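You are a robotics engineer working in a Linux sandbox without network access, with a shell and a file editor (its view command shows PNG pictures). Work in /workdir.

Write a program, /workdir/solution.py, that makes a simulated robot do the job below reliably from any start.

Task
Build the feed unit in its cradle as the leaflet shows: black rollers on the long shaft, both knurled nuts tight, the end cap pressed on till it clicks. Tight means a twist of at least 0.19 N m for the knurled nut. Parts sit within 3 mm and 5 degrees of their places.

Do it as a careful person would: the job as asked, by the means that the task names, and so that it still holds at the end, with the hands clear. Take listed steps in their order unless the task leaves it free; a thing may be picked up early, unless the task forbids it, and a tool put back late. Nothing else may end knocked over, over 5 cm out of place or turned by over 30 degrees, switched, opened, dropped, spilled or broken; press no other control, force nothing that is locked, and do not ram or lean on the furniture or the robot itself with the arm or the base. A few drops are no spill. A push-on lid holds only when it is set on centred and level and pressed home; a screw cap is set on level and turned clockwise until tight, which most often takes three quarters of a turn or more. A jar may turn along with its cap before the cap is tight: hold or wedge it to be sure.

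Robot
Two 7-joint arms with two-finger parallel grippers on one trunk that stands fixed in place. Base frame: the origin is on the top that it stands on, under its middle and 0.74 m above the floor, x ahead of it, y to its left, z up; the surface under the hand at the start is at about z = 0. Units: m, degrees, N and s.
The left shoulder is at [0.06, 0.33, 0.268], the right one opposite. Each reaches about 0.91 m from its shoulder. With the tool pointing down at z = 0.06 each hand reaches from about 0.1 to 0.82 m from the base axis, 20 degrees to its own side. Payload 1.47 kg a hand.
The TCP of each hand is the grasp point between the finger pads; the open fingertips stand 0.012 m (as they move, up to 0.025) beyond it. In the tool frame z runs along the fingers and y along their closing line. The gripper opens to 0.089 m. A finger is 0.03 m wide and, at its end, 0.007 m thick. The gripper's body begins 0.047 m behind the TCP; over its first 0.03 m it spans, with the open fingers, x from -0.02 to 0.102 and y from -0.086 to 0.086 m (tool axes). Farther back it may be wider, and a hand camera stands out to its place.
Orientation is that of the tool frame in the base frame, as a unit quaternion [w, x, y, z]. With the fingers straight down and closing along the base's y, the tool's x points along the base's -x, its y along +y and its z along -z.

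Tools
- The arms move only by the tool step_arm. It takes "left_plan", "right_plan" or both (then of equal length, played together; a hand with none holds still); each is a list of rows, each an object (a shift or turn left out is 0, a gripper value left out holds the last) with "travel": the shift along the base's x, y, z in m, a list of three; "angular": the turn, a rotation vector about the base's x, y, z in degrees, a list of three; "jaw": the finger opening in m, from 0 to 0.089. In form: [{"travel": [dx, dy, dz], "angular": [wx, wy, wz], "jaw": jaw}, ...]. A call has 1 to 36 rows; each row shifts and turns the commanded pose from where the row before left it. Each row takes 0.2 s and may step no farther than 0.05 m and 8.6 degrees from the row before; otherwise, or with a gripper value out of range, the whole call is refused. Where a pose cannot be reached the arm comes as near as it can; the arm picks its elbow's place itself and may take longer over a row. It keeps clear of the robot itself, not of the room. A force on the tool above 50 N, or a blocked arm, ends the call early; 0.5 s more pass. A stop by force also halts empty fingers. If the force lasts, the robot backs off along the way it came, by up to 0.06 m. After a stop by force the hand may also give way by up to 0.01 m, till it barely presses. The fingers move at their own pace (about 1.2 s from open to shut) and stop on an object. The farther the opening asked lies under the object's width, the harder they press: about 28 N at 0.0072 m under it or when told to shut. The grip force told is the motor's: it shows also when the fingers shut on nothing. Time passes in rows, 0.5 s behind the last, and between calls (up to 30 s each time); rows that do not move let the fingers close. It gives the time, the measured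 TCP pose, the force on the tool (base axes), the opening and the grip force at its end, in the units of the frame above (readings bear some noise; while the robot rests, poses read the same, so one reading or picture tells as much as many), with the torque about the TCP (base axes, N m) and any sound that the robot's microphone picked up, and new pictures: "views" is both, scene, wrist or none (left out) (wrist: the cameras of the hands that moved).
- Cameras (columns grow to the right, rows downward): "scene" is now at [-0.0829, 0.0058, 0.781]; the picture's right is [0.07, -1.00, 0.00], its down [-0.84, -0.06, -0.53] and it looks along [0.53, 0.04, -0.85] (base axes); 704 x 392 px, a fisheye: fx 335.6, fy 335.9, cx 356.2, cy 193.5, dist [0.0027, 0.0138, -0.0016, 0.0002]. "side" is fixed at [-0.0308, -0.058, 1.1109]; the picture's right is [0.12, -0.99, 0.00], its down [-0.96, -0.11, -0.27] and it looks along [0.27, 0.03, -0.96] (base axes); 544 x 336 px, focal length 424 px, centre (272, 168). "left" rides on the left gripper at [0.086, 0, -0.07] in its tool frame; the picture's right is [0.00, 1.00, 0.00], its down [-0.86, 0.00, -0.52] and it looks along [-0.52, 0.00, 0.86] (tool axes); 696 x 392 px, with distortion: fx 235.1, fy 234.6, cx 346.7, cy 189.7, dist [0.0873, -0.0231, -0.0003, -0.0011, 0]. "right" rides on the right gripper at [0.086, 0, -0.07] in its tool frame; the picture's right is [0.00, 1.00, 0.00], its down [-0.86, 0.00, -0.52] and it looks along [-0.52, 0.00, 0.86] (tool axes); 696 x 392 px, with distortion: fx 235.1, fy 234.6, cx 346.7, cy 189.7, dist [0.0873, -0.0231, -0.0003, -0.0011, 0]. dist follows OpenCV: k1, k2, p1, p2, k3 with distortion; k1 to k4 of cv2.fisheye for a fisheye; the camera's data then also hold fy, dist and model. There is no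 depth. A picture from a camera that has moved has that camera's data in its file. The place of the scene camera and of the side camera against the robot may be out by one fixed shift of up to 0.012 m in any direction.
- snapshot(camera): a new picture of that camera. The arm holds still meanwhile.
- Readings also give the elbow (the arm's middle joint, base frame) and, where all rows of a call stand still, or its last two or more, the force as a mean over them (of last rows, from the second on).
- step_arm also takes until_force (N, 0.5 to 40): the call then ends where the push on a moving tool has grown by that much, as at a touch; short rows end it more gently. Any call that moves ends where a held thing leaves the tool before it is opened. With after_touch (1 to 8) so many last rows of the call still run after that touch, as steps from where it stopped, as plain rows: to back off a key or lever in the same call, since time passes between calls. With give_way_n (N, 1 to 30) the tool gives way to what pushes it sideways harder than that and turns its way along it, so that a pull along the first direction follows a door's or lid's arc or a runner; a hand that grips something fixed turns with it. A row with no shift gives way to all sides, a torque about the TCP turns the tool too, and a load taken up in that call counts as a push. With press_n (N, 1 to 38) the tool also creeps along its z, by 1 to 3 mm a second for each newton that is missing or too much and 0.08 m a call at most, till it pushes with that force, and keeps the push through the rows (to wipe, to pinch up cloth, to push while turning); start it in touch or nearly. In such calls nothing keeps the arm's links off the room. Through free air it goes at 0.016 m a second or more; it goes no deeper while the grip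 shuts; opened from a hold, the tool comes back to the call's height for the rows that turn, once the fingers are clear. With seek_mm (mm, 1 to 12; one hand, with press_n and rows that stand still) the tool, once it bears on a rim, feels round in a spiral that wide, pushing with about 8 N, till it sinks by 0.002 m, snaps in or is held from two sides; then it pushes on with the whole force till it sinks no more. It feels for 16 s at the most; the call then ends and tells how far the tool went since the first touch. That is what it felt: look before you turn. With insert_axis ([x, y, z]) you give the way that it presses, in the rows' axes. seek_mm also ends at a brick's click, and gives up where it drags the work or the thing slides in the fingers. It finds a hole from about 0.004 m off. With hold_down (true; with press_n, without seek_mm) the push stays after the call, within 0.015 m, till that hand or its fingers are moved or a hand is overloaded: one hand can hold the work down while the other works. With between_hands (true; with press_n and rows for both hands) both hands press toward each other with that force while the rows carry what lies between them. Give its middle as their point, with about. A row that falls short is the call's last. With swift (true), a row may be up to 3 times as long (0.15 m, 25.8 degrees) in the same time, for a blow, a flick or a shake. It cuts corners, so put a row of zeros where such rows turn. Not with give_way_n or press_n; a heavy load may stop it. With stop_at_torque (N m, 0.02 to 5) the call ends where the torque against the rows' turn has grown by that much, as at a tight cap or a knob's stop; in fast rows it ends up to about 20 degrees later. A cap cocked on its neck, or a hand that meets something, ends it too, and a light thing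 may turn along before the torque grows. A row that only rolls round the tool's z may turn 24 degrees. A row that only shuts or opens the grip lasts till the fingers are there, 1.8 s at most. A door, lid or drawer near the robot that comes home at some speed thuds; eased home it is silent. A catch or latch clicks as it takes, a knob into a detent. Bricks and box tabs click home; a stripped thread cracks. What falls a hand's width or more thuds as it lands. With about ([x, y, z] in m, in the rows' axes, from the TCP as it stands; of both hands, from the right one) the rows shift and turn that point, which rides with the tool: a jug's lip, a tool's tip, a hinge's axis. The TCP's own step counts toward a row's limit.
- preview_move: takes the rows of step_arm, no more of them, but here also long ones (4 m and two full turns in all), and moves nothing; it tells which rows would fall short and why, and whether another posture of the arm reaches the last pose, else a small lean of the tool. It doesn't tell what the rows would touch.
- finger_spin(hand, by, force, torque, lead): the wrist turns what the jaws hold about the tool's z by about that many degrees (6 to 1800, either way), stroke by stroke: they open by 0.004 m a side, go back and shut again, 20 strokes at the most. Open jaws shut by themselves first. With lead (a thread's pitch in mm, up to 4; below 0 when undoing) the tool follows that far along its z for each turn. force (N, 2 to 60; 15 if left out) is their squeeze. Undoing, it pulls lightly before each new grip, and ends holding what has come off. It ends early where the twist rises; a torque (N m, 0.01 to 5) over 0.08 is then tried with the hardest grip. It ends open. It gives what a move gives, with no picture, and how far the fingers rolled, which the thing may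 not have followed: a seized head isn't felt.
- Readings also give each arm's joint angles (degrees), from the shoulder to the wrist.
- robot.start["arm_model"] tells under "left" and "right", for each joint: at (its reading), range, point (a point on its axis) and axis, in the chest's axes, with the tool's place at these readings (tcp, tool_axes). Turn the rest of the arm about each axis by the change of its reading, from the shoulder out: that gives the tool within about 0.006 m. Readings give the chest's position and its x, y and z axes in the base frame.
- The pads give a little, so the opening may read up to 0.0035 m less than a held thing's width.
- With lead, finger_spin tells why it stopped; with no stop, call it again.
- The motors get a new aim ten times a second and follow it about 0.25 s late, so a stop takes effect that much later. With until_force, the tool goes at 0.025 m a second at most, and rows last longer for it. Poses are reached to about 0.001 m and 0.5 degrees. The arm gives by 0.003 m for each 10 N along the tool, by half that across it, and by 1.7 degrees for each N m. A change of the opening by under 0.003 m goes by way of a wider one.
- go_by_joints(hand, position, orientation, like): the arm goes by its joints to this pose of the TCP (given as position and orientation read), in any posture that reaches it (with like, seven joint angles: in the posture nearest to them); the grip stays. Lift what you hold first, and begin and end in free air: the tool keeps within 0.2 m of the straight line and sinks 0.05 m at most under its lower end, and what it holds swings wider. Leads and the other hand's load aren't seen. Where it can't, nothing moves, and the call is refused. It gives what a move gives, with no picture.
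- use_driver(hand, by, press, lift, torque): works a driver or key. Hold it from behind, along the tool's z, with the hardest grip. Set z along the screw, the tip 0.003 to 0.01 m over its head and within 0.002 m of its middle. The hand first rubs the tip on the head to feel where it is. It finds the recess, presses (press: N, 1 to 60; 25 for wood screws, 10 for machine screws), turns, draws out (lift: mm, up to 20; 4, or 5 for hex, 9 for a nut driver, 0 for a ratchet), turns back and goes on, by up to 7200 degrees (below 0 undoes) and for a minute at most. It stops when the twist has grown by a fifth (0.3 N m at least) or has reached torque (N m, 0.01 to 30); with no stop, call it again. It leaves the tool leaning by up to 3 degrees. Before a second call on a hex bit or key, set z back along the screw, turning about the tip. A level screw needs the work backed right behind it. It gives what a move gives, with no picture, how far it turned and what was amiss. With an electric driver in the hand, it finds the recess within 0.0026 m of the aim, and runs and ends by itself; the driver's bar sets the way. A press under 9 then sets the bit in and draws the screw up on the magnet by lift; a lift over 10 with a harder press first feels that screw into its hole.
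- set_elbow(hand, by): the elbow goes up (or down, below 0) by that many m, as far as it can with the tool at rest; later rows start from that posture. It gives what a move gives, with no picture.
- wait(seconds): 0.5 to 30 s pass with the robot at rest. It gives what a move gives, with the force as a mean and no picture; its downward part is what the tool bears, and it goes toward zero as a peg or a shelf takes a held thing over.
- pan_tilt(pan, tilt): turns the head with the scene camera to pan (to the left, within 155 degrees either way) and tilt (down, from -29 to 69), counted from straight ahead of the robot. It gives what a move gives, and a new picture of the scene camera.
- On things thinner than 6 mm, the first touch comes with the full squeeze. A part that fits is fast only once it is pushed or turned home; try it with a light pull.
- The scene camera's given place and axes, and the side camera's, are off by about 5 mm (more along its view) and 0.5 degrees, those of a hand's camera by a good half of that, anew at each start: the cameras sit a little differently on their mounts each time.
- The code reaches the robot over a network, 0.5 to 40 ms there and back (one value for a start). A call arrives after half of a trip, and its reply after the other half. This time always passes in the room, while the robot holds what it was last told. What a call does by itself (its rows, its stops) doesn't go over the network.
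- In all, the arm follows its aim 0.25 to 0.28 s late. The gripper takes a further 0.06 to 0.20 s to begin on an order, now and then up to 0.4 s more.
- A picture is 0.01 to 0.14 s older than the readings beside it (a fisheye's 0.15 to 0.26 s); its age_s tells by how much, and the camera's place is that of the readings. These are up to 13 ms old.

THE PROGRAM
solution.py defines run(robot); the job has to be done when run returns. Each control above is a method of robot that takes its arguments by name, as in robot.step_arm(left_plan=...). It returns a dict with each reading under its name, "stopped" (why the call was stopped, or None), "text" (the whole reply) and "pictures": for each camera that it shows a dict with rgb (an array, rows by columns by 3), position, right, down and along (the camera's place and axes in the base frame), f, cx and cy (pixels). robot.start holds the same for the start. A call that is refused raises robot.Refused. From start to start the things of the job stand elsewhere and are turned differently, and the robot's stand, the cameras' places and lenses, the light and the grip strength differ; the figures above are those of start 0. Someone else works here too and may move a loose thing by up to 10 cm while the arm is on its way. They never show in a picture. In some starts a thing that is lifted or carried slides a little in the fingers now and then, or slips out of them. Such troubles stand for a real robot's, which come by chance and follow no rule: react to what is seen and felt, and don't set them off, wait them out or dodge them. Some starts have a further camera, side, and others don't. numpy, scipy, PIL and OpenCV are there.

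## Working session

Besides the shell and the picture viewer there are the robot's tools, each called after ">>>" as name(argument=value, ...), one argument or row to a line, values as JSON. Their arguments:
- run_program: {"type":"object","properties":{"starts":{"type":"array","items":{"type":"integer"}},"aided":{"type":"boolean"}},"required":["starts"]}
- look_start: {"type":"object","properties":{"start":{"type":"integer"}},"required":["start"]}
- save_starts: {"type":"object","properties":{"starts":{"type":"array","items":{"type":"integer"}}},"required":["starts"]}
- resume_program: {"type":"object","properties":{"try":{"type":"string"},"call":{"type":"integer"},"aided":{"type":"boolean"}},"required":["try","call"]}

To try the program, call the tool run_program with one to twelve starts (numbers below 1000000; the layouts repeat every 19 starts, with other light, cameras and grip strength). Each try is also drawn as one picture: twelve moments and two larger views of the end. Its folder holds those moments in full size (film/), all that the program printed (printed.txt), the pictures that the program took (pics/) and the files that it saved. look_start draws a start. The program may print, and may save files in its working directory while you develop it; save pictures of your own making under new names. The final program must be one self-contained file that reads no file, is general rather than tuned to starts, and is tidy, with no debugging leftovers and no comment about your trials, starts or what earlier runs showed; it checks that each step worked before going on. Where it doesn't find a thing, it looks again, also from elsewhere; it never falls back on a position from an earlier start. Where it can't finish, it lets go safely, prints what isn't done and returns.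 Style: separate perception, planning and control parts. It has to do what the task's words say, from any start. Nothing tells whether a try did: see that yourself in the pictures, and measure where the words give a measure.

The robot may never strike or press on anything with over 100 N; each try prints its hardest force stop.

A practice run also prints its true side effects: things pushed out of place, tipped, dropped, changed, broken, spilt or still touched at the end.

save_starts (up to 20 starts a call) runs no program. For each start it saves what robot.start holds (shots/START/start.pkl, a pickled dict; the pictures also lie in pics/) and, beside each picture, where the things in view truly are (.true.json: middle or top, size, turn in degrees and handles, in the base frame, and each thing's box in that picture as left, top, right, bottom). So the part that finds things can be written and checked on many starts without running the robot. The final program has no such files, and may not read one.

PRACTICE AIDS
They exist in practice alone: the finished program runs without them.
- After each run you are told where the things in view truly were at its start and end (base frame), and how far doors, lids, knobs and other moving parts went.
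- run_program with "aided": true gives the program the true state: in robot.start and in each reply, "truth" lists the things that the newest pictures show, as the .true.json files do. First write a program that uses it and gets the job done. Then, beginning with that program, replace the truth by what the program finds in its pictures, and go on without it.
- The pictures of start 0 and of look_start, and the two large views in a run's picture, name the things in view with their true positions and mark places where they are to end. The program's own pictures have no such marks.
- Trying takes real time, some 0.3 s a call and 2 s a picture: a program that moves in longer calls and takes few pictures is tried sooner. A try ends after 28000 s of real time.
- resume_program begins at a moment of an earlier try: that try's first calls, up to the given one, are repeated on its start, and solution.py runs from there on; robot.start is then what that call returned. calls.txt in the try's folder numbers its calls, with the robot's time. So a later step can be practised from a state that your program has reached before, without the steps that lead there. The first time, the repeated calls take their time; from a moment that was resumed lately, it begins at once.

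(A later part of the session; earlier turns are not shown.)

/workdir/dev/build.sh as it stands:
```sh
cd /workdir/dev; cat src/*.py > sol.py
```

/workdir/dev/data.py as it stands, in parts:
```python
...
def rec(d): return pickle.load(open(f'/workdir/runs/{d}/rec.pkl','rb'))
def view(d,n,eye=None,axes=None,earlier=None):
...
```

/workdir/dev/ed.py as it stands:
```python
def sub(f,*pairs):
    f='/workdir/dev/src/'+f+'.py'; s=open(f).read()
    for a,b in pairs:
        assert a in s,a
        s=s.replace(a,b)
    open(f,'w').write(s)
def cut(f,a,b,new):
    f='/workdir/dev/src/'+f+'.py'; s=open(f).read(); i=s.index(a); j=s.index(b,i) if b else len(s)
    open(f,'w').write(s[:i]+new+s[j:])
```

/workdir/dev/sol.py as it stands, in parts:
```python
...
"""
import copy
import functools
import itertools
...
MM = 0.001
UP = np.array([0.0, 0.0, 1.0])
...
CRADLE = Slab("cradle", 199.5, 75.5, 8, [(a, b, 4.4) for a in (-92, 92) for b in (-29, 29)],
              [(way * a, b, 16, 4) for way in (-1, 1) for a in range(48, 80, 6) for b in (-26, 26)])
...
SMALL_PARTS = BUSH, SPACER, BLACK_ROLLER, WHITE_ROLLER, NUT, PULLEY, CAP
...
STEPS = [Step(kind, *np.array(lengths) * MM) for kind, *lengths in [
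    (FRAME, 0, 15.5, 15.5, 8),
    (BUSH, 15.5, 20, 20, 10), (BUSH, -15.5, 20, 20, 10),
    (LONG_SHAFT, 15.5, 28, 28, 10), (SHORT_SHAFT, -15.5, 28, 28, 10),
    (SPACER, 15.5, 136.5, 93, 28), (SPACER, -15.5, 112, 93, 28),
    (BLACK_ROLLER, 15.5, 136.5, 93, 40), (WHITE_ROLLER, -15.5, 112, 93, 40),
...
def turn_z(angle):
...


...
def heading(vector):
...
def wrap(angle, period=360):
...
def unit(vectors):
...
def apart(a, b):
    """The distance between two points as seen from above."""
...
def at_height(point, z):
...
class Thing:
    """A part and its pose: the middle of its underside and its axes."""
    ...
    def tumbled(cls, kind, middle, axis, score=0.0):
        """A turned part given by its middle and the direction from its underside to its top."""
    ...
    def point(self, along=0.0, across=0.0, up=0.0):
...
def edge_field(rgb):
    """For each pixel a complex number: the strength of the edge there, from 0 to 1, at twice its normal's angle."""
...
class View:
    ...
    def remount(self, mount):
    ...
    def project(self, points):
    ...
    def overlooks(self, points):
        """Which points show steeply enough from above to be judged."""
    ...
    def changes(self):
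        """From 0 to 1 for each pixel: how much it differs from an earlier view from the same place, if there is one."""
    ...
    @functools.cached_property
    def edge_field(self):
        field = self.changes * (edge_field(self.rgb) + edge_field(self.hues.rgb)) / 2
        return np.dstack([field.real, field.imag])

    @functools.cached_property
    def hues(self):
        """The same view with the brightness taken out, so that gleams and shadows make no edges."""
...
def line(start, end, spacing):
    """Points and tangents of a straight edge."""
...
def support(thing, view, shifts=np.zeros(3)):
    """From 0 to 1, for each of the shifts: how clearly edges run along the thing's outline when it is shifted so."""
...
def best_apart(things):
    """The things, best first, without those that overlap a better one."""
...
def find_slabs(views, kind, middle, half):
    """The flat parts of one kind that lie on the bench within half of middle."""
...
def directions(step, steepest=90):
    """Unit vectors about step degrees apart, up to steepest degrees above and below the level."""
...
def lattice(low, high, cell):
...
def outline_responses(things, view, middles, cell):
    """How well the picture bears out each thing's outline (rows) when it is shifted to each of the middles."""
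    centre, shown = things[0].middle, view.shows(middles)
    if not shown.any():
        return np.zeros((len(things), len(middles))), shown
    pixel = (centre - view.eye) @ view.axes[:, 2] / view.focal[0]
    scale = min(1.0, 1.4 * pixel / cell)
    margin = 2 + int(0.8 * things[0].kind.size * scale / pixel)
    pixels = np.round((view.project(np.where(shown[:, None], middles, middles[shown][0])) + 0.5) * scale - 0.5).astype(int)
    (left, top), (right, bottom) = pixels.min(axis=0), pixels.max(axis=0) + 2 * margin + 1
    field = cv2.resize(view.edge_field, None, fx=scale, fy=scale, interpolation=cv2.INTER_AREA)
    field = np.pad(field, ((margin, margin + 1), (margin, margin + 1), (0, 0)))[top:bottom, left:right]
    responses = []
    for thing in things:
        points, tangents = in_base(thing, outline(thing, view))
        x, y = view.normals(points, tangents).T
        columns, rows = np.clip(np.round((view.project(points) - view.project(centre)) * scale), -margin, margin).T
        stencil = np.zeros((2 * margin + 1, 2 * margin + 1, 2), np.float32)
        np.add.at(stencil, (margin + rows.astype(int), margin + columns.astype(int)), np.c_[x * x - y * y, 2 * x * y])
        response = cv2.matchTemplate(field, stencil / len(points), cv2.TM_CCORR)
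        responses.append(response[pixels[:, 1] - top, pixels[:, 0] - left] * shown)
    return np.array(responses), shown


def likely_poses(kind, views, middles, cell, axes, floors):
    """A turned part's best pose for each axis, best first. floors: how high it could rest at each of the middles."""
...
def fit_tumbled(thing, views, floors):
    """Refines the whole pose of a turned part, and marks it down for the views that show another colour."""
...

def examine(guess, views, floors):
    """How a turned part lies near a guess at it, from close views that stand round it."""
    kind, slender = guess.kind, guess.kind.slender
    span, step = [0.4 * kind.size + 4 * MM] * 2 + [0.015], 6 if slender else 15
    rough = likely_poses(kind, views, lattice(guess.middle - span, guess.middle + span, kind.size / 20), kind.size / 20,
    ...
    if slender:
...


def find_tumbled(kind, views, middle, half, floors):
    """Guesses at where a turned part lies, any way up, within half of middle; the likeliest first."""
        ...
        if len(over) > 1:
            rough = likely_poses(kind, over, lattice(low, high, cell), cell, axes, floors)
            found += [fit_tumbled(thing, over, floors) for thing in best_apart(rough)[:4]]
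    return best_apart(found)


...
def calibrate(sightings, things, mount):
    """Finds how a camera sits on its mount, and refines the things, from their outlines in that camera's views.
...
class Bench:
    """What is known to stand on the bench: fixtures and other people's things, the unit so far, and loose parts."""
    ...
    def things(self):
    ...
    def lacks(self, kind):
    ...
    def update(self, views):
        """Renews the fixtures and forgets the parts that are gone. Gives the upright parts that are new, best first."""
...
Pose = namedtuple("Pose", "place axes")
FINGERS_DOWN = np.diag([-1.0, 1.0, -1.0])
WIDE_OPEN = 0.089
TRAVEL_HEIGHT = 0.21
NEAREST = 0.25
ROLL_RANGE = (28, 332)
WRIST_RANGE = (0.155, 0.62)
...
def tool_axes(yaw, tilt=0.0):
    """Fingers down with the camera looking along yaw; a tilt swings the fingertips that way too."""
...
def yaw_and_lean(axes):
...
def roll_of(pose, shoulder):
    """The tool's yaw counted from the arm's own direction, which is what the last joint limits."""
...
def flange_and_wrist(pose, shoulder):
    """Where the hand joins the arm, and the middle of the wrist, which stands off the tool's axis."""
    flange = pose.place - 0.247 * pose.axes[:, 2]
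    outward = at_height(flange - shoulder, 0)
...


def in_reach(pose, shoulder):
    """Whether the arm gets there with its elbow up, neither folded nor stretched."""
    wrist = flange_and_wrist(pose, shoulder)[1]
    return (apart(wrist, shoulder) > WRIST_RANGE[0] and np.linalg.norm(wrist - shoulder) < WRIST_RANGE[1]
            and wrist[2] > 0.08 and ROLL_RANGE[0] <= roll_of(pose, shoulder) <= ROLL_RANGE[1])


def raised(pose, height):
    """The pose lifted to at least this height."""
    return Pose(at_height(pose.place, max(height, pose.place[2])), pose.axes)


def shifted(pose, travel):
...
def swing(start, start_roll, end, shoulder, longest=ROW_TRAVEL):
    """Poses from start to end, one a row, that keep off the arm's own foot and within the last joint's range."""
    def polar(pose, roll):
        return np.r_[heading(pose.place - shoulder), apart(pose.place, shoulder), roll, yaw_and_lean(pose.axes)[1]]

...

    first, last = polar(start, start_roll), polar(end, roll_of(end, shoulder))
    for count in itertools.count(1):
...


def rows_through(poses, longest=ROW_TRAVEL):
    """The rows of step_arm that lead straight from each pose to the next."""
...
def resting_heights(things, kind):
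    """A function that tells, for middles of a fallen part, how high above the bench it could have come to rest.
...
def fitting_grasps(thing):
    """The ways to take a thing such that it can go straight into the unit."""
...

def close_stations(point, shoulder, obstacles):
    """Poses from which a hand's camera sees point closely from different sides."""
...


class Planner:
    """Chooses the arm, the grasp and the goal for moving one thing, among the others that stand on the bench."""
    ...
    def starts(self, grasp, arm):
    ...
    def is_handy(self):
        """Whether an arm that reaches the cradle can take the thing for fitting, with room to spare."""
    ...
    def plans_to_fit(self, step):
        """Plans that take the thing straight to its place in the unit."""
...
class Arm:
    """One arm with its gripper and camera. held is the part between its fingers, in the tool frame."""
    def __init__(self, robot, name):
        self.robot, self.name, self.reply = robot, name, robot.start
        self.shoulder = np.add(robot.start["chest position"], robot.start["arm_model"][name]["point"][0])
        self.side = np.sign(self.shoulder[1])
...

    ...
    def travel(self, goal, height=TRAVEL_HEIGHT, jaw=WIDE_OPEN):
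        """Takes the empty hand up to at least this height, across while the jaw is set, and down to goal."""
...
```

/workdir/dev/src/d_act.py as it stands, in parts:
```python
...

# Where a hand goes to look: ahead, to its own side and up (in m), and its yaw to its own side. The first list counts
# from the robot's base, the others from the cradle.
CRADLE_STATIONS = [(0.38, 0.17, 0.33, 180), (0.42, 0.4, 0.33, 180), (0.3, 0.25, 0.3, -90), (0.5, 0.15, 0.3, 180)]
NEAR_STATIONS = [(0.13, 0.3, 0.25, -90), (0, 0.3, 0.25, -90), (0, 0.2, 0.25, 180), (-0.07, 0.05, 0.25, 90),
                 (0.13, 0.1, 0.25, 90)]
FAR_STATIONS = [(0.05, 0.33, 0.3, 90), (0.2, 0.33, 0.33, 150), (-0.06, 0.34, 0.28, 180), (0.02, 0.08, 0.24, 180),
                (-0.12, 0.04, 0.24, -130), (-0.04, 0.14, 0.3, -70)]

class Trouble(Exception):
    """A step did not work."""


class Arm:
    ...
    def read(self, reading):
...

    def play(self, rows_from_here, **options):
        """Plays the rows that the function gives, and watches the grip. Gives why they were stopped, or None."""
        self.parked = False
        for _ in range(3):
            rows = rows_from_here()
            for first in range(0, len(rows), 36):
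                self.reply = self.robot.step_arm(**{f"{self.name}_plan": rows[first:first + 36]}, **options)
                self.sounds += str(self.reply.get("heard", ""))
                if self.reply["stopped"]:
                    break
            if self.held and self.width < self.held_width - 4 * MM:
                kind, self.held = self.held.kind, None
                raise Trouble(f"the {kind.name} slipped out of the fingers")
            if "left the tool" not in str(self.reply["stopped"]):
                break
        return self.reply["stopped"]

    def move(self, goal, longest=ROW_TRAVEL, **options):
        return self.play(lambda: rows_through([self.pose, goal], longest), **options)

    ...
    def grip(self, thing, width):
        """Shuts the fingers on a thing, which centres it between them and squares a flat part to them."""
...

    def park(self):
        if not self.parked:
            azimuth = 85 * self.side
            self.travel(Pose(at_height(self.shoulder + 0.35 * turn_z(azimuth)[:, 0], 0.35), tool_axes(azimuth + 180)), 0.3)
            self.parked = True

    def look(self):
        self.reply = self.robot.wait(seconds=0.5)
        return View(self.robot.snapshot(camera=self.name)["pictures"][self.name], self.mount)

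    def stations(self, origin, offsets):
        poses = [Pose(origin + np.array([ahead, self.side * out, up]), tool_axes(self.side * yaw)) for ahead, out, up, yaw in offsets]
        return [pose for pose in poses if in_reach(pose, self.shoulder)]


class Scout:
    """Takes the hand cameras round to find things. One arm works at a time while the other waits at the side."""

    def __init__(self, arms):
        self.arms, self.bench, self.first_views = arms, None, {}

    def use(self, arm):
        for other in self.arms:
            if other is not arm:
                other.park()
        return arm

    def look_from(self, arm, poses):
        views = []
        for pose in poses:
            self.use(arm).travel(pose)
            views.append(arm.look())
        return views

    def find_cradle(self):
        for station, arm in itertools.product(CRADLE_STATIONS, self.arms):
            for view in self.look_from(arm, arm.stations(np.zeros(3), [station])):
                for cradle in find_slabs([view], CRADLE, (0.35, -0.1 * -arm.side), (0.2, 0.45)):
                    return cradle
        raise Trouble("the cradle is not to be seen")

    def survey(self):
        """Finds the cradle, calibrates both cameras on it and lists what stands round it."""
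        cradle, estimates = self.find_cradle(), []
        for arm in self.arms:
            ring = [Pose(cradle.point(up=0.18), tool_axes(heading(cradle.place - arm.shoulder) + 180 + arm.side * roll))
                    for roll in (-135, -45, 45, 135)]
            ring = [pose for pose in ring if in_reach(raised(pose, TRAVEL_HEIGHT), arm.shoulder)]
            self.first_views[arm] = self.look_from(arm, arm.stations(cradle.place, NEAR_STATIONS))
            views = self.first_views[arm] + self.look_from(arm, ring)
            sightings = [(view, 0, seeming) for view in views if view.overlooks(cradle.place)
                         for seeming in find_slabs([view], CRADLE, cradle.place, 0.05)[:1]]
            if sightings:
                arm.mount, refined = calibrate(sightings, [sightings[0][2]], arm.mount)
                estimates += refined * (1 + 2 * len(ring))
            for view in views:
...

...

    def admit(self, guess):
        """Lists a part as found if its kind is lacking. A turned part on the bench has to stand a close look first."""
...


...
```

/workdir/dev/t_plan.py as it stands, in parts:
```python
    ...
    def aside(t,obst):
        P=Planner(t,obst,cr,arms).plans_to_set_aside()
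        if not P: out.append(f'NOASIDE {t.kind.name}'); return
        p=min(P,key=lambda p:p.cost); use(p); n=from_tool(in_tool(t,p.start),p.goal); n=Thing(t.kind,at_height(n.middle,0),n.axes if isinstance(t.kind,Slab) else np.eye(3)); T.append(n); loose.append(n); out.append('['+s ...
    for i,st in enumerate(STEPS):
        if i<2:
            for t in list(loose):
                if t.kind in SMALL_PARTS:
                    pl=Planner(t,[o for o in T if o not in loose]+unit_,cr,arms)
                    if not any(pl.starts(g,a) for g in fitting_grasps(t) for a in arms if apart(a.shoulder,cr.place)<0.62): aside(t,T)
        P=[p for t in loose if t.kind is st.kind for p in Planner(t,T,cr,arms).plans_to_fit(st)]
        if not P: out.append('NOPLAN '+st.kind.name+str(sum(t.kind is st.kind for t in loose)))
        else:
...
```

View /workdir/pics/m.png

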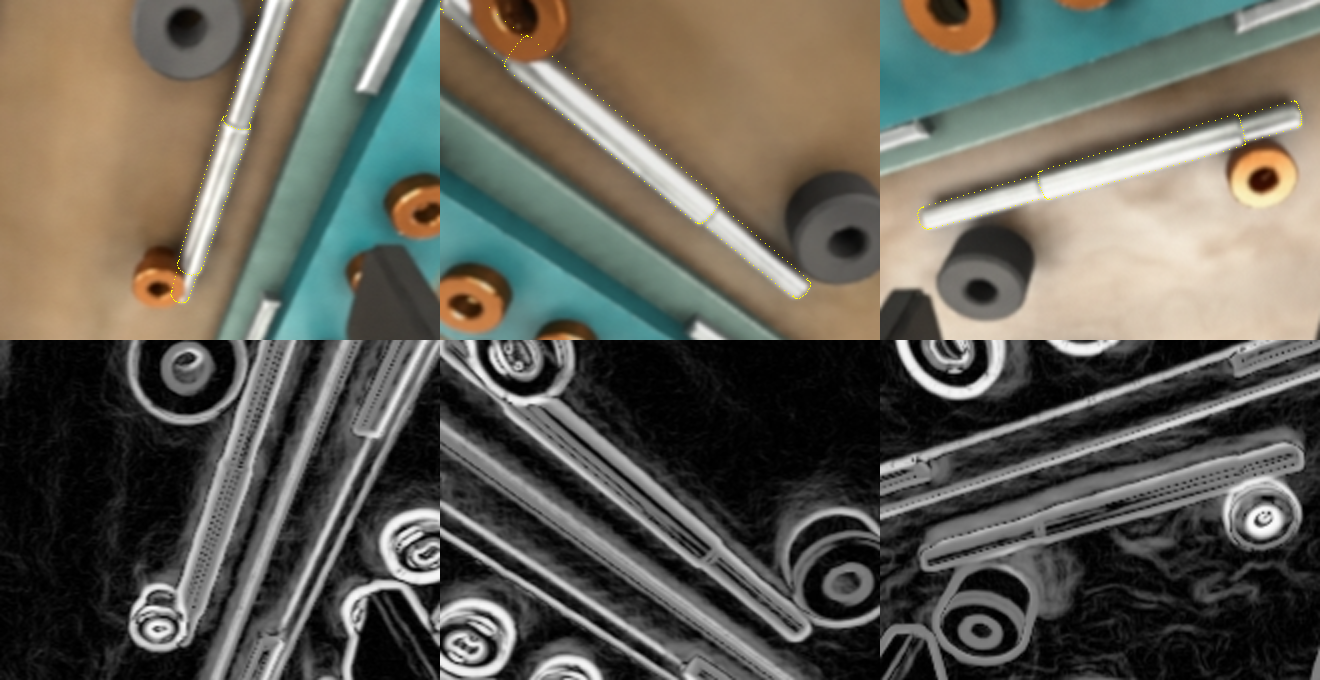

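```bash
cd /workdir/dev; python - <<'EOF'
from ed import *
sub('b_see',('''    def edge_field(self):
        field = self.changes * (edge_field(self.rgb) + edge_field(self.hues.rgb)) / 2
        return np.dstack([field.real, field.imag])
''','''    def features(self):
        """For each pixel that has changed: its edge (two numbers) and how much it looks like bright steel."""
        edges = (edge_field(self.rgb) + edge_field(self.hues.rgb)) / 2
        steel = np.maximum(self.rgb.min(axis=-1) - 1.5 * np.ptp(self.rgb, axis=-1), 0) / 255
        return np.dstack([edges.real, edges.imag, steel]) * self.changes[..., None]
'''),('cv2.resize(view.edge_field,','cv2.resize(view.features,'),
('''        columns, rows = np.clip(np.round((view.project(points) - view.project(centre)) * scale), -margin, margin).T
        stencil = np.zeros((2 * margin + 1, 2 * margin + 1, 2), np.float32)
        np.add.at(stencil, (margin + rows.astype(int), margin + columns.astype(int)), np.c_[x * x - y * y, 2 * x * y])
        response = cv2.matchTemplate(field, stencil / len(points), cv2.TM_CCORR)
''','''        weights = np.c_[x * x - y * y, 2 * x * y, 0 * x] / len(points)
        if thing.kind.slender:
            axis = line(thing.place, thing.point(up=thing.kind.height), 2 * MM)[0]
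            aside = 8 * MM * unit(np.cross(thing.axes[:, 2], centre - view.eye))
            points = np.concatenate([points, axis, axis + aside, axis - aside])
            weights = np.concatenate([weights, np.outer(np.repeat([0.6, -0.3, -0.3], len(axis)) / len(axis), [0, 0, 1])])
        columns, rows = np.clip(np.round((view.project(points) - view.project(centre)) * scale), -margin, margin).T
        stencil = np.zeros((2 * margin + 1, 2 * margin + 1, 3), np.float32)
        np.add.at(stencil, (margin + rows.astype(int), margin + columns.astype(int)), weights)
        response = cv2.matchTemplate(field, stencil, cv2.TM_CCORR)
'''))
cut('b_see','def examine(','def find_tumbled','''def fit_shaft(rough, views, floors):
    """Refines a lying shaft's rough pose, and settles which end is which."""
    kind, cell = rough.kind, 1.5 * MM
    axes = np.array([rough.axes @ [*np.radians(nudge), 1] for nudge in lattice([-9, -4.5], [9, 4.5], 1.5)])
    middles = rough.middle + lattice([-6 * cell, -4 * cell, -12 * cell], [6 * cell, 4 * cell, 12 * cell], cell) @ rough.axes.T
    best = max((fit_tumbled(thing, views, floors) for way in (1, -1)
                for thing in likely_poses(kind, views, middles, cell, way * axes, floors)[:3]), key=lambda thing: thing.score)
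    either_way = [Thing.tumbled(kind, best.middle + slide * best.axes[:, 2], way * best.axes[:, 2], best.score)
                  for way in (1, -1) for slide in np.arange(-3, 3.1, 0.25) * MM]
    return max(either_way, key=lambda thing: sum(support(thing, view) for view in views))


def examine(guess, views, floors):
    """How a turned part lies near a guess at it, from close views that stand round it."""
    kind, cell = guess.kind, min(guess.kind.size / 20, 4 * MM)
    span = [0.4 * kind.size + 4 * MM] * 2 + [0.015]
    rough = likely_poses(kind, views, lattice(guess.middle - span, guess.middle + span, cell), cell,
                         directions(5, 25) if kind.slender else directions(15), floors)
    if kind.slender:
        found = [fit_shaft(thing, views, floors) for thing in best_apart(rough)[:3]]
    else:
        found = [fit_tumbled(thing, views, floors) for thing in rough[:12]]
    return max(found, key=lambda thing: thing.score)


''')
sub('b_see',('''            rough = likely_poses(kind, over, lattice(low, high, cell), cell, axes, floors)
            found += [fit_tumbled(thing, over, floors) for thing in best_apart(rough)[:4]]
''','''            for rough in best_apart(likely_poses(kind, over, lattice(low, high, cell), cell, axes, floors))[:3]:
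                if rough.score > 0.04:
                    found.append(fit_tumbled(rough, over, floors))
                    found[-1].score = np.sqrt(found[-1].score * rough.score)
'''))
EOF
sh build.sh; cat > t_rec.py <<'EOF'
from sol import *
from data import *
import sys,time
np.set_printoptions(precision=1)
what=sys.argv[1]
for d in sys.argv[2:]:
    d,*ns=d.split(':')
    for r in rec(d):
        if r['who']!=what or ns and str(r['n']) not in ns: continue
        V=[view(d,*v) for v in r['views']]; T=[thing(t) for t in r['things']]; t0=time.time()
        if what=='exam':
            g=thing(r['thing']); f=examine(g,V,resting_heights(T,g.kind)); tr=r['true']
            print(d,r['n'],g.kind.name[:6],f.middle*1000,'lean %.0f %.2f'%(f.lean,f.score),None if tr is None else ((thing(r['seen']).middle-f.middle)*1000+tr[:3],tr[3]),'t%.0f'%(time.time()-t0))
        else:
            k=thing((r['kind'],UP)).kind; cr=[t for t in T if t.kind is CRADLE][0]
            F=find_tumbled(k,V,cr.place,Bench.SPREAD,resting_heights(T,k))
            print(d,r['n'],k.name[:6],*[f'{np.round(f.middle*1000)} {f.score:.2f}' for f in F[:4]],'t%.0f'%(time.time()-t0))
EOF
export OMP_NUM_THREADS=1; (python t_rec.py tumb 013_start10 > /tmp/s1.txt 2>&1; python t_fall.py close 0 4 7 8 10 11 12 14 | grep -E "long|short" >> /tmp/s1.txt 2>&1 ) & python t_rec.py exam 013_start10; wait; cat /tmp/s1.txt
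```

```text
013_start10 195 flange [392.7  18.9   9.3] lean 1 0.29 (array([ 0.3,  0.1, -0.3]), np.float64(0.0)) t2
013_start10 205 long s [ 539.4 -149.7    5.7] lean 89 0.09 (array([-158.4,  120.7,   -0.7]), np.float64(90.0)) t17
013_start10 214 long s [380.7 -28.7   5.3] lean 90 0.24 (array([ 0.3, -0.3, -0.3]), np.float64(90.0)) t17
013_start10 224 long s [ 539.  -156.     5.4] lean 88 0.13 (array([-158. ,  127. ,   -0.4]), np.float64(90.0)) t17
013_start10 262 long s [ 517.1 -221.5   28.9] lean 102 0.04 (array([-136.1,  192.5,  -23.9]), np.float64(90.0)) t13
013_start10 271 long s [243.4 142.6  13.3] lean 96 0.12 (array([148.6,  83.4,  42.7]), np.float64(0.0)) t17
013_start10 281 long s [292.1 -48.8  12.2] lean 88 0.12 (array([88.9, 19.8, -7.2]), np.float64(90.0)) t18
013_start10 321 long s [381.2 -29.3   5.4] lean 90 0.24 (array([-0.2,  0.3, -0.4]), np.float64(90.0)) t17
013_start10 330 long s [541.9  53.    6.6] lean 89 0.06 (array([-160.9,  -82. ,   -1.6]), np.float64(90.0)) t18
013_start10 340 long s [541.8 -62.1   5. ] lean 89 0.08 (array([-160.8,   33.1,   -0. ]), np.float64(90.0)) t19
013_start10 377 long s [288.1  10.6   9.9] lean 92 0.16 (array([ 92.9, -39.6,  -4.9]), np.float64(90.0)) t19
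013_start10 387 long s [ 522.9 -234.3   25.6] lean 77 0.07 (array([-141.9,  205.3,  -20.6]), np.float64(90.0)) t16
013_start10 396 long s [366.4  -2.1  62. ] lean 56 0.00 (array([ 14.6, -26.9, -57. ]), np.float64(90.0)) t14
013_start10 405 long s [291.1 -42.6  11.7] lean 94 0.10 (array([89.9, 13.6, -6.7]), np.float64(90.0)) t18
013_start10 195 long s [381. -45.   6.] 0.23 [381. -30.   7.] 0.21 [382. -45.   6.] 0.16 [289. -58.   8.] 0.14 t47
013_start10 252 long s [381. -45.   5.] 0.22 [382. -33.   3.] 0.15 [ 302. -107.   25.] 0.15 [295. -50.  19.] 0.15 t45
013_start10 312 long s [381. -44.   6.] 0.21 [381. -30.   7.] 0.20 [381. -45.  11.] 0.15 [385.  -9.   5.] 0.13 t51
013_start10 368 long s [381. -45.   5.] 0.22 [295. -50.  19.] 0.15 [303.  58.  25.] 0.15 [290. -43.   8.] 0.15 t48
4 long sh 94 94 [ 1. -1.  1.] 0.29 []
7 short s 90 91 [ 0. -0.  1.] 0.29 []
8 long sh 90 90 [0. 0. 1.] 0.34 []
10 short s 95 95 [-0.  0.  2.] 0.25 []
11 short s 90 90 [ 0. -0.  1.] 0.26 []
12 long sh 104 104 [-0.  0.  1.] 0.24 []
14 short s 90 90 [1. 0. 1.] 0.27 []
```

```bash
cd /workdir/dev; grep -n " 6[0-9]\.[0-9] s" ../runs/013_start3/calls.txt | tail -5; cat > x3.py <<'EOF'

def run(robot):
    robot.start.update(robot.wait(seconds=0.5))
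    robot.start.setdefault('chest position',[0,0,.268]); robot.start.setdefault('arm_model',{'left':{'point':[[.06,.33,0]]}})
    L=Arm(robot,'left')
    for z in (0.25,0.21,0.15):
      for xy in ((.252,-.275),(.322,-.3),(.45,-.2),(.68,.33),(.72,.33)):
        g=Pose(np.array([*xy,z]),tool_axes(heading(np.array([*xy,0])-L.shoulder)+160)); s=L.pose
        rep=robot.preview_move(left_plan=rows_through([s,*swing(s,L.roll,g,L.shoulder)]))
        print(xy,z,'%.3f'%np.linalg.norm(flange_and_wrist(g,L.shoulder)[1]-L.shoulder),rep['text'][:110].replace('\n',' '))
    try: L.travel(Pose(np.array([.252,-.275,.25]),tool_axes(90)))
    except Trouble: pass
    print([l for l in L.reply['text'].split('\n') if not l.startswith(('right','chest'))])
EOF
cat sol.py x3.py > ../solution.py
```

```text
35:35 62.6 s snapshot
36:36 65.8 s step_arm
37:37 66.8 s wait
38:38 66.8 s snapshot
39:39 69.6 s step_arm
```

>>> resume_program(
  try="013_start3",
  call=42,
)

```text
refused: call: 1 to 41 in that try
```

>>> resume_program(
  try="013_start3",
  call=37,
)

```text
start 3: the program ran to its end; ended at 71 s after 17 calls; force stops 0; side effects: none; picture: runs/014_start3/film.png
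truly, at the start (base frame, m): lower frame middle [0.193, -0.342, 0.054], turned -78.0 degrees; top plate middle [0.399, -0.496, 0.005], turned 173.0 degrees; flanged bush middle [0.435, -0.327, 0.009], turned -124.0 degrees; flanged bush middle [0.305, -0.04, 0.009], turned -13.0 degrees; flanged bush middle [0.447, -0.232, 0.009], turned -114.0 degrees; flanged bush middle [0.443, -0.171, 0.009], turned 63.0 degrees; long drive shaft middle [0.392, -0.026, 0.068], turned -90.0 degrees; short idler shaft middle [0.392, -0.074, 0.056], turned -90.0 degrees; spacer sleeve middle [0.252, -0.581, 0.006], turned 40.0 degrees; rubber roller middle [0.162, -0.508, 0.01], turned -157.0 degrees; spacer sleeve middle [0.257, -0.249, 0.006], turned -99.0 degrees; rubber roller middle [0.27, -0.528, 0.01], turned 110.0 degrees; spacer sleeve middle [0.135, -0.615, 0.006], turned -127.0 degrees; nylon roller middle [0.466, -0.599, 0.01], turned -3.0 degrees; spacer sleeve middle [0.473, -0.423, 0.006], turned -145.0 degrees; nylon roller middle [0.407, -0.417, 0.01], turned 105.0 degrees
truly, at the end (base frame, m): lower frame middle [0.193, -0.342, 0.054], turned -78.0 degrees; top plate middle [0.399, -0.496, 0.005], turned 173.0 degrees; flanged bush middle [0.435, -0.327, 0.009], turned -124.0 degrees; flanged bush middle [0.305, -0.04, 0.009], turned -13.0 degrees; flanged bush middle [0.447, -0.232, 0.009], turned -114.0 degrees; flanged bush middle [0.443, -0.171, 0.009], turned 63.0 degrees; long drive shaft middle [0.392, -0.026, 0.068], turned -90.0 degrees; short idler shaft middle [0.392, -0.074, 0.056], turned -90.0 degrees; spacer sleeve middle [0.252, -0.581, 0.006], turned 40.0 degrees; rubber roller middle [0.162, -0.508, 0.01], turned -157.0 degrees; spacer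 sleeve middle [0.257, -0.249, 0.006], turned -99.0 degrees; rubber roller middle [0.27, -0.528, 0.01], turned 110.0 degrees; spacer sleeve middle [0.135, -0.615, 0.006], turned -127.0 degrees; nylon roller middle [0.466, -0.599, 0.01], turned -3.0 degrees; spacer sleeve middle [0.473, -0.423, 0.006], turned -145.0 degrees; nylon roller middle [0.407, -0.417, 0.01], turned 105.0 degrees
(0.252, -0.275) 0.25 0.604 left hand would fall short: row 9, 10, 11 (row 9: the arm would meet the other arm; short by 0.003 m and 2.0 d
(0.322, -0.3) 0.25 0.648 every row is in reach
(0.45, -0.2) 0.25 0.625 every row is in reach
(0.68, 0.33) 0.25 0.590 every row is in reach
(0.72, 0.33) 0.25 0.627 every row is in reach
(0.252, -0.275) 0.21 0.590 left hand would fall short: row 10, 11 (row 10: the arm would meet the other arm; short by 0.017 m and 8.0 deg
(0.322, -0.3) 0.21 0.635 every row is in reach
(0.45, -0.2) 0.21 0.612 every row is in reach
(0.68, 0.33) 0.21 0.576 every row is in reach
(0.72, 0.33) 0.21 0.614 every row is in reach
(0.252, -0.275) 0.15 0.573 every row is in reach
(0.322, -0.3) 0.15 0.620 every row is in reach
(0.45, -0.2) 0.15 0.596 every row is in reach
(0.68, 0.33) 0.15 0.559 every row is in reach
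(0.72, 0.33) 0.15 0.598 every row is in reach
['clock: 71.1', 'left_position: [0.271, -0.2442, 0.2496]', 'left_orientation: [0.001, 0.812, -0.584, -0.002]', 'left_wrist_force: [0.4, -0.4, 0.1]', 'left_moment: [0.03, -0.02, 0.05]', 'left_gripper_width: 0.089', 'left_gripper_force: 0.1', 'left_joint angles: [-82.2, -34.0, 138.7, 74.6, 22.2, 79.5, -14.0]', 'left_elbow: [0.0696, 0.1315, 0.4902]', 'left hand out of reach, approached as far as the arm can: row 10 (row 10: the arm would meet the other arm; short by 0.004 m and 2.0 degrees)', "left joints allow a turn about the tool's z of: [70.0, -200.0]", 'head pan, tilt: [-38.9, 68.8]']
```

```bash
cd /workdir/dev; python - <<'EOF'
from ed import *
cut('c_plan','def in_reach','def raised','''def in_reach(pose, shoulder):
    """Whether the arm gets there with its elbow up, neither folded nor stretched, clear of the mast and the other arm."""
    flange, wrist = flange_and_wrist(pose, shoulder)
    outward = at_height(flange - shoulder, 0)
    by_mast = shoulder + outward * np.clip(-shoulder @ outward / (outward @ outward), 0, 1)
    return (apart(wrist, shoulder) > WRIST_RANGE[0] and np.linalg.norm(wrist - shoulder) < WRIST_RANGE[1]
            and wrist[2] > 0.08 and apart(by_mast, (0, 0)) > 0.11
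            and min(apart(point, shoulder * [1, -1, 1]) for point in (flange, (flange + pose.place) / 2)) > 0.23
            and ROLL_RANGE[0] <= roll_of(pose, shoulder) <= ROLL_RANGE[1])


''')
cut('c_plan','    def polar(pose, roll):','    first, last = polar','''    def measures(pose, roll):
        out = flange_and_wrist(pose, shoulder)[0] - shoulder
        return np.r_[heading(out), np.hypot(*out[:2]), out[:2], pose.place[2], heading(pose.place - shoulder) + roll,
                     yaw_and_lean(pose.axes)[1]]

    def between(share):
        azimuth, radius, x, y, height, yaw, *lean = first + share * (last - first)
        flange = shoulder + turn_z(azimuth)[:, 0] * max(np.hypot(x, y), min(radius, NEAREST))
        axes = Rotation.from_rotvec(lean).as_matrix() @ tool_axes(yaw)
        return Pose(at_height(flange + HAND_LENGTH * axes[:, 2], height), axes)

''')
sub('c_plan',('polar(start, start_roll), polar(end,','measures(start, start_roll), measures(end,'),('pose.place - 0.247 *','pose.place - HAND_LENGTH *'),('WIDE_OPEN = 0.089\n','WIDE_OPEN = 0.089\nHAND_LENGTH = 0.247\n'),
('''def close_stations(''','''def station(origin, offset, shoulder):
    """A pose to look from, given as an offset for either arm (see NEAR_STATIONS) and brought within that arm's range."""
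    side = np.sign(shoulder[1])
    out = origin + np.multiply(offset[:3], [1, side, 1]) - at_height(shoulder, 0)
    azimuth, roll = heading(out), (side * offset[3] - heading(out)) % 360
    place = shoulder + turn_z(azimuth)[:, 0] * np.clip(np.hypot(*out[:2]), NEAREST, 0.55)
    return Pose(at_height(place, out[2]), tool_axes(azimuth + np.clip(roll, ROLL_RANGE[0] + 5, ROLL_RANGE[1] - 5)))


def close_stations('''))
s=open('src/d_act.py').read(); i=s.index('# Where a hand goes'); j=s.index('\n\nclass Trouble'); blk=s[i:j]
open('src/d_act.py','w').write(s[:i-1]+s[j:])
sub('c_plan',('def station(',blk+'\n\ndef station('),('offset for either arm (see NEAR_STATIONS) and','offset for either arm and'))
cut('d_act','''
    def stations(self''','''

class Scout''','')
cut('d_act','    def play(','    def move(','''    def play(self, rows_from_here, **options):
        """Plays the rows that the function gives, and watches the grip. Gives why they ended early, or None."""
        self.parked = False
        for _ in range(3):
            rows, stopped = rows_from_here(), None
            while rows and not stopped:
                self.reply, rows = self.robot.step_arm(**{f"{self.name}_plan": rows[:36]}, **options), rows[36:]
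                self.sounds += str(self.reply.get("heard", ""))
                stopped = self.reply["stopped"] or ("out of reach" if "out of reach" in self.reply["text"] else None)
            if self.held and self.width < self.held_width - 4 * MM:
                kind, self.held = self.held.kind, None
                raise Trouble(f"the {kind.name} slipped out of the fingers")
            if "left the tool" not in str(stopped):
                break
        return stopped

''')
cut('d_act','    def park(','    def look(','''    def park(self):
        """Takes the empty hand out to its own side."""
        if self.parked:
            return
        azimuth = 85 * self.side
        goal = Pose(at_height(self.shoulder + 0.35 * turn_z(azimuth)[:, 0], 0.35), tool_axes(azimuth + 180))
        try:
            self.travel(goal, 0.26)
        except Trouble:
            if self.pose.place[2] < 0.2:
                raise
            self.reply = self.robot.go_by_joints(hand=self.name, position=goal.place.tolist(),
                                                 orientation=np.roll(Rotation.from_matrix(goal.axes).as_quat(), 1).tolist())
        self.parked = True

''')
cut('d_act','class Scout','    def admit(','''class Scout:
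    """Takes the hand cameras round to find things. One arm works at a time while the other waits at the side."""

    def __init__(self, arms):
        self.arms, self.bench, self.origin, self.first_views = arms, None, np.zeros(3), []

    def use(self, arm):
        for other in self.arms:
            if other is not arm:
                other.park()
        return arm

    def look_from(self, arm, poses):
        """The views from those of the poses that the arm gets to."""
        views = []
        for pose in poses:
            if in_reach(pose, arm.shoulder) and in_reach(raised(pose, TRAVEL_HEIGHT), arm.shoulder):
                with contextlib.suppress(Trouble):
                    self.use(arm).travel(pose)
                    views.append(arm.look())
        return views

    def sweep(self, arm, offsets):
        return self.look_from(arm, [station(self.origin, offset, arm.shoulder) for offset in offsets])

    def find_cradle(self):
        for offset, arm in itertools.product(CRADLE_STATIONS, self.arms):
            for view in self.sweep(arm, [offset]):
                for cradle in find_slabs([view], CRADLE, (0.35, 0.1 * arm.side), (0.2, 0.45)):
                    return cradle
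        raise Trouble("the cradle is not to be seen")

    def survey(self):
        """Finds the cradle, calibrates both cameras on it and lists what stands round it."""
        cradle, estimates = self.find_cradle(), []
        self.origin = cradle.place
        for arm in self.arms:
            facing = heading(cradle.place - arm.shoulder) + 180
            views = self.sweep(arm, NEAR_STATIONS)
            close = self.look_from(arm, [Pose(cradle.point(up=0.18), tool_axes(facing + arm.side * turn))
                                         for turn in (-135, -45, 45, 135)])
            sightings = [(view, 0, seeming) for view in views + close if view.overlooks(cradle.place)
                         for seeming in find_slabs([view], CRADLE, cradle.place, 0.05)[:1]]
            if sightings:
                arm.mount, refined = calibrate(sightings, [sightings[0][2]], arm.mount)
                estimates += refined * (1 + 2 * len(close))
            for view in views + close:
                view.remount(arm.mount)
            self.first_views += views + close
        if not estimates:
            raise Trouble("the cradle does not show clearly")
        yaw = cradle.yaw + np.mean([wrap(estimate.yaw - cradle.yaw, 180) for estimate in estimates])
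        self.bench = Bench(Thing(CRADLE, np.mean([estimate.place for estimate in estimates], axis=0), turn_z(yaw)))
        for part in self.bench.update(self.first_views):
            if self.bench.lacks(part.kind):
                self.bench.loose.append(part)
            elif part.kind in SMALL_PARTS and apart(part.place, cradle.place) > 0.36:
                self.bench.fixtures.append(part)
        if any(self.bench.lacks(step.kind) for step in STEPS):
            self.look_again(FAR_STATIONS)
        return self.bench

    def look_again(self, offsets):
        """Brings the list of the parts that stand upright up to date. Gives the views."""
        views = [view for arm in sorted(self.arms, key=lambda arm: arm.parked) for view in self.sweep(arm, offsets)]
        for view in views:
            view.earlier = next((old for old in self.first_views if np.linalg.norm(old.eye - view.eye) < 4 * MM), None)
        for part in self.bench.update(views):
            self.admit(part)
        return views

    def search(self, kind):
        """Looks over the bench again, and from other places if need be, for a part that is lacking, any way up."""
        bench = self.bench
        for offsets in (NEAR_STATIONS, FAR_STATIONS):
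            views = self.look_again(offsets)
            if bench.lacks(kind) and isinstance(kind, Round):
                for guess in find_tumbled(kind, views, self.origin, bench.SPREAD, resting_heights(bench.things, kind))[:4]:
                    self.admit(guess)
            if not bench.lacks(kind):
                return

''')
sub('a_head',('import copy\n','import contextlib\nimport copy\n'))
s=open('t_plan.py').read()
s=s.replace('''pl=Planner(t,[o for o in T if o not in loose]+unit_,cr,arms)''','''pl=Planner(t,[o for o in T if o not in loose]+unit_[:max(k for k,x in enumerate(STEPS) if x.kind is t.kind)],cr,arms)''').replace('not any(pl.starts(g,a) for g in fitting_grasps(t) for a in arms if apart(a.shoulder,cr.place)<0.62)','not pl.is_handy()')
s=s.replace('''        if not P: out.append('NOPLAN ''','''        if not P:
            for t in [t for t in loose if t.kind is st.kind][:1]: aside(t,T)
            P=[p for t in loose if t.kind is st.kind for p in Planner(t,T,cr,arms).plans_to_fit(st)]
        if not P: out.append('NOPLAN ''').replace(" {np.round((n.place-cr.place)[:2]*100)}]","]")
open('t_plan.py','w').write(s)
EOF
sh build.sh; export OMP_NUM_THREADS=1; python t_plan.py 0 1 2 3 4 5 6 7 8 > /tmp/s1.txt 2>&1 & python t_plan.py 9 10 11 12 13 14 15 16 17 18 > /tmp/s2.txt 2>&1; wait; cat /tmp/s1.txt /tmp/s2.txt
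```

```text
0 t8 [bla:R1.1(24>24 x9)] [fla:L1.2(8>8 x1)] [spa:R1.3(8>8 x9)] low:L1.4(0>0 x-12) [bla:R1.0(-10>-10 x0)] [fla:L1.2(8>8 x1)] [bla:R0.8(-10>-10 x0)] NOPLAN black roller1 [fla:L1.2(8>8 x1)] NOPLAN flanged bush1
1 t9 [whi:L0.8(8>8 x0)] [knu:L1.2(15>15 x10)] [fla:L1.7(15>15 x1)] [fla:L1.2(8>8 x1)] [fla:L1.2(-20>-20 x-2)] [spa:R1.6(24>24 x9)] low:R0.8(0>0 x-8) [knu:L1.3(15>15 x10)] [fla:L1.1(8>8 x1)] [spa:R1.6(24>24 x9)] [spa:R1.6(24>24 x9)] NOPLAN spacer sleeve1 [fla:L1.2(8>8 x1)] [knu:L1.1(15>15 x10)] NOPLAN knurled nut1
2 t8 [knu:L1.1(8>8 x0)] [knu:L1.2(15>15 x10)] [fla:L1.3(8>8 x1)] low:L0.8(0>0 x-8) [knu:L1.1(8>8 x0)] [knu:L1.0(8>8 x0)] NOPLAN knurled nut1
3 t8 [bla:R0.9(8>8 x-0)] [end:R0.9(0>0 x-0)] [knu:R1.2(15>15 x7)] [spa:R1.2(8>8 x9)] [low:R3.6(32>32 x-42)] low:R0.9(0>0 x-10)
4 t9 [whi:R1.0(8>8 x-0)] [bel:R1.2(8>8 x0)] [spa:R1.3(15>15 x9)] [fla:L1.2(8>8 x1)] [fla:L1.2(24>24 x2)] low:L0.8(0>0 x-8) [spa:R1.4(15>15 x9)] [fla:L1.2(8>8 x1)] [fla:L1.2(-20>-20 x-2)] [spa:R1.3(15>15 x9)] NOPLAN spacer sleeve1 [fla:L1.2(8>8 x1)] NOPLAN flanged bush2 [fla:L1.2(-20>-20 x-2)] NOPLAN flanged bush2
5 t7 [spa:R1.4(15>15 x9)] [spa:R1.6(15>15 x6)] [bla:R0.9(15>15 x-0)] [knu:R1.1(15>15 x10)] [fla:R1.2(24>24 x2)] low:R0.8(0>0 x-8)
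6 t7 [whi:R1.1(-20>-20 x-6)] [spa:R1.5(24>24 x9)] [end:R1.5(32>32 x9)] low:R0.9(0>0 x-8) [spa:R1.5(24>24 x9)] [spa:R1.2(8>8 x0)] NOPLAN spacer sleeve1
7 t7 [whi:L0.9(8>8 x0)] [spa:R1.7(-20>-20 x-9)] low:R0.9(0>0 x-8) [spa:R1.2(8>8 x9)] [spa:R1.2(8>8 x9)] NOPLAN spacer sleeve1 top:R1.4(-20>-20 x0)
8 t9 [spa:R1.4(15>15 x9)] [whi:R1.0(32>32 x9)] [spa:R1.3(15>15 x9)] [fla:L1.3(15>15 x1)] low:L0.9(0>0 x-8) [spa:R1.5(-10>-10 x-3)] [spa:R1.2(8>8 x6)] [fla:L1.3(15>15 x1)] [spa:R1.3(-10>-10 x-3)] NOPLAN spacer sleeve2 [spa:R1.2(8>8 x6)] NOPLAN spacer sleeve2 [fla:L1.3(15>15 x1)] NOPLAN flanged bush1
9 t7 [whi:R0.9(8>8 x-0)] [bla:R1.0(-20>-20 x-6)] [spa:R1.5(24>24 x9)] low:R1.1(0>0 x-6) [bla:R0.9(-10>-10 x0)] [bla:R0.8(8>8 x-0)] NOPLAN black roller1
10 t9 [bel:L1.0(0>0 x-9)] [spa:L1.3(8>8 x9)] [end:R1.5(32>32 x9)] [fla:L1.3(15>15 x1)] low:L0.9(0>0 x-10) [end:R1.3(-10>-10 x-0)] [fla:L1.2(8>8 x1)] [fla:L1.2(8>8 x1)] NOPLAN flanged bush1 [end:R1.3(-10>-10 x0)] NOPLAN end cap1
11 t9 [end:R1.4(24>24 x9)] [knu:R1.2(8>8 x0)] [spa:L1.2(0>0 x-6)] [fla:L1.2(8>8 x1)] [spa:L1.6(0>0 x-3)] low:L1.3(0>0 x-10) [end:R1.4(24>24 x9)] [fla:L1.3(8>8 x1)] [fla:L1.1(8>8 x1)] [end:R1.2(24>24 x9)] NOPLAN end cap1
12 t9 [whi:R1.0(15>15 x0)] [bel:R1.0(8>8 x0)] [spa:R1.5(15>15 x9)] [end:R1.2(-20>-20 x-9)] low:R0.8(0>0 x-8) [whi:R1.0(-10>-10 x-0)] [bel:R1.1(8>8 x-0)] [bel:R1.1(8>8 x-0)]
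13 t10 [spa:R1.4(15>15 x9)] [bla:R0.8(-10>-10 x0)] [spa:R1.2(8>8 x3)] [knu:L1.4(24>24 x10)] [bel:L1.1(8>8 x-0)] [fla:L1.1(15>15 x1)] low:L0.8(0>0 x-8) [bla:R0.9(8>8 x0)] [spa:R1.2(8>8 x9)] [knu:L1.3(15>15 x10)] [spa:R1.2(8>8 x9)] NOPLAN spacer sleeve1 [bla:R0.8(8>8 x0)] NOPLAN black roller1 [knu:L1.2(15>15 x10)] NOPLAN knurled nut1
14 t9 [bla:R1.1(15>15 x-3)] [knu:L1.4(-20>-20 x-10)] [spa:R1.3(8>8 x9)] [fla:L1.3(15>15 x1)] low:L0.8(0>0 x-8) [bla:R1.0(-10>-10 x-0)] [knu:L1.2(8>8 x0)] [fla:L1.1(15>15 x1)] [bla:R0.8(-10>-10 x-0)] NOPLAN black roller1 [fla:L1.3(15>15 x1)] NOPLAN flanged bush1 [knu:L1.0(8>8 x0)]
15 t9 [whi:R0.9(8>8 x-0)] [whi:R1.0(15>15 x0)] [bel:R0.9(0>0 x0)] [spa:R1.3(8>8 x9)] [bla:R0.8(0>0 x-6)] [spa:R1.3(15>15 x9)] [spa:R1.7(32>32 x9)] low:R2.7(-10>-10 x-28) [bla:R0.7(0>0 x-6)] [spa:R1.2(8>8 x3)] [spa:R1.5(-20>-20 x-9)] [spa:R1.4(8>8 x3)] NOPLAN spacer sleeve1 [bla:R0.8(0>0 x-6)]
16 t8 [spa:R1.4(8>8 x9)] [end:R1.4(-30>-30 x-9)] low:R2.2(0>0 x-14) [end:R1.2(-10>-10 x-0)] [end:R1.2(8>8 x-0)] NOPLAN end cap1
17 t9 [bel:L1.0(0>0 x-3)] [bla:R1.0(15>15 x-0)] [spa:R1.2(8>8 x9)] [spa:R1.2(8>8 x9)] [knu:R1.2(0>0 x-0)] low:R1.1(0>0 x-6) [bla:R0.9(15>15 x0)] [spa:R1.2(8>8 x9)] [spa:R1.2(8>8 x9)] NOPLAN spacer sleeve1 [bla:R0.8(-10>-10 x-0)] NOPLAN black roller1
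18 t9 [whi:R1.2(32>32 x9)] [spa:R1.3(15>15 x9)] [bla:R0.8(0>0 x-9)] [spa:R1.4(15>15 x9)] [fla:R1.1(8>8 x1)] [fla:R1.1(8>8 x1)] low:R0.8(0>0 x-8) [fla:R1.1(8>8 x1)] [fla:R1.1(8>8 x1)] [fla:R1.2(8>8 x1)] [fla:R1.1(8>8 x1)] NOPLAN flanged bush1
```

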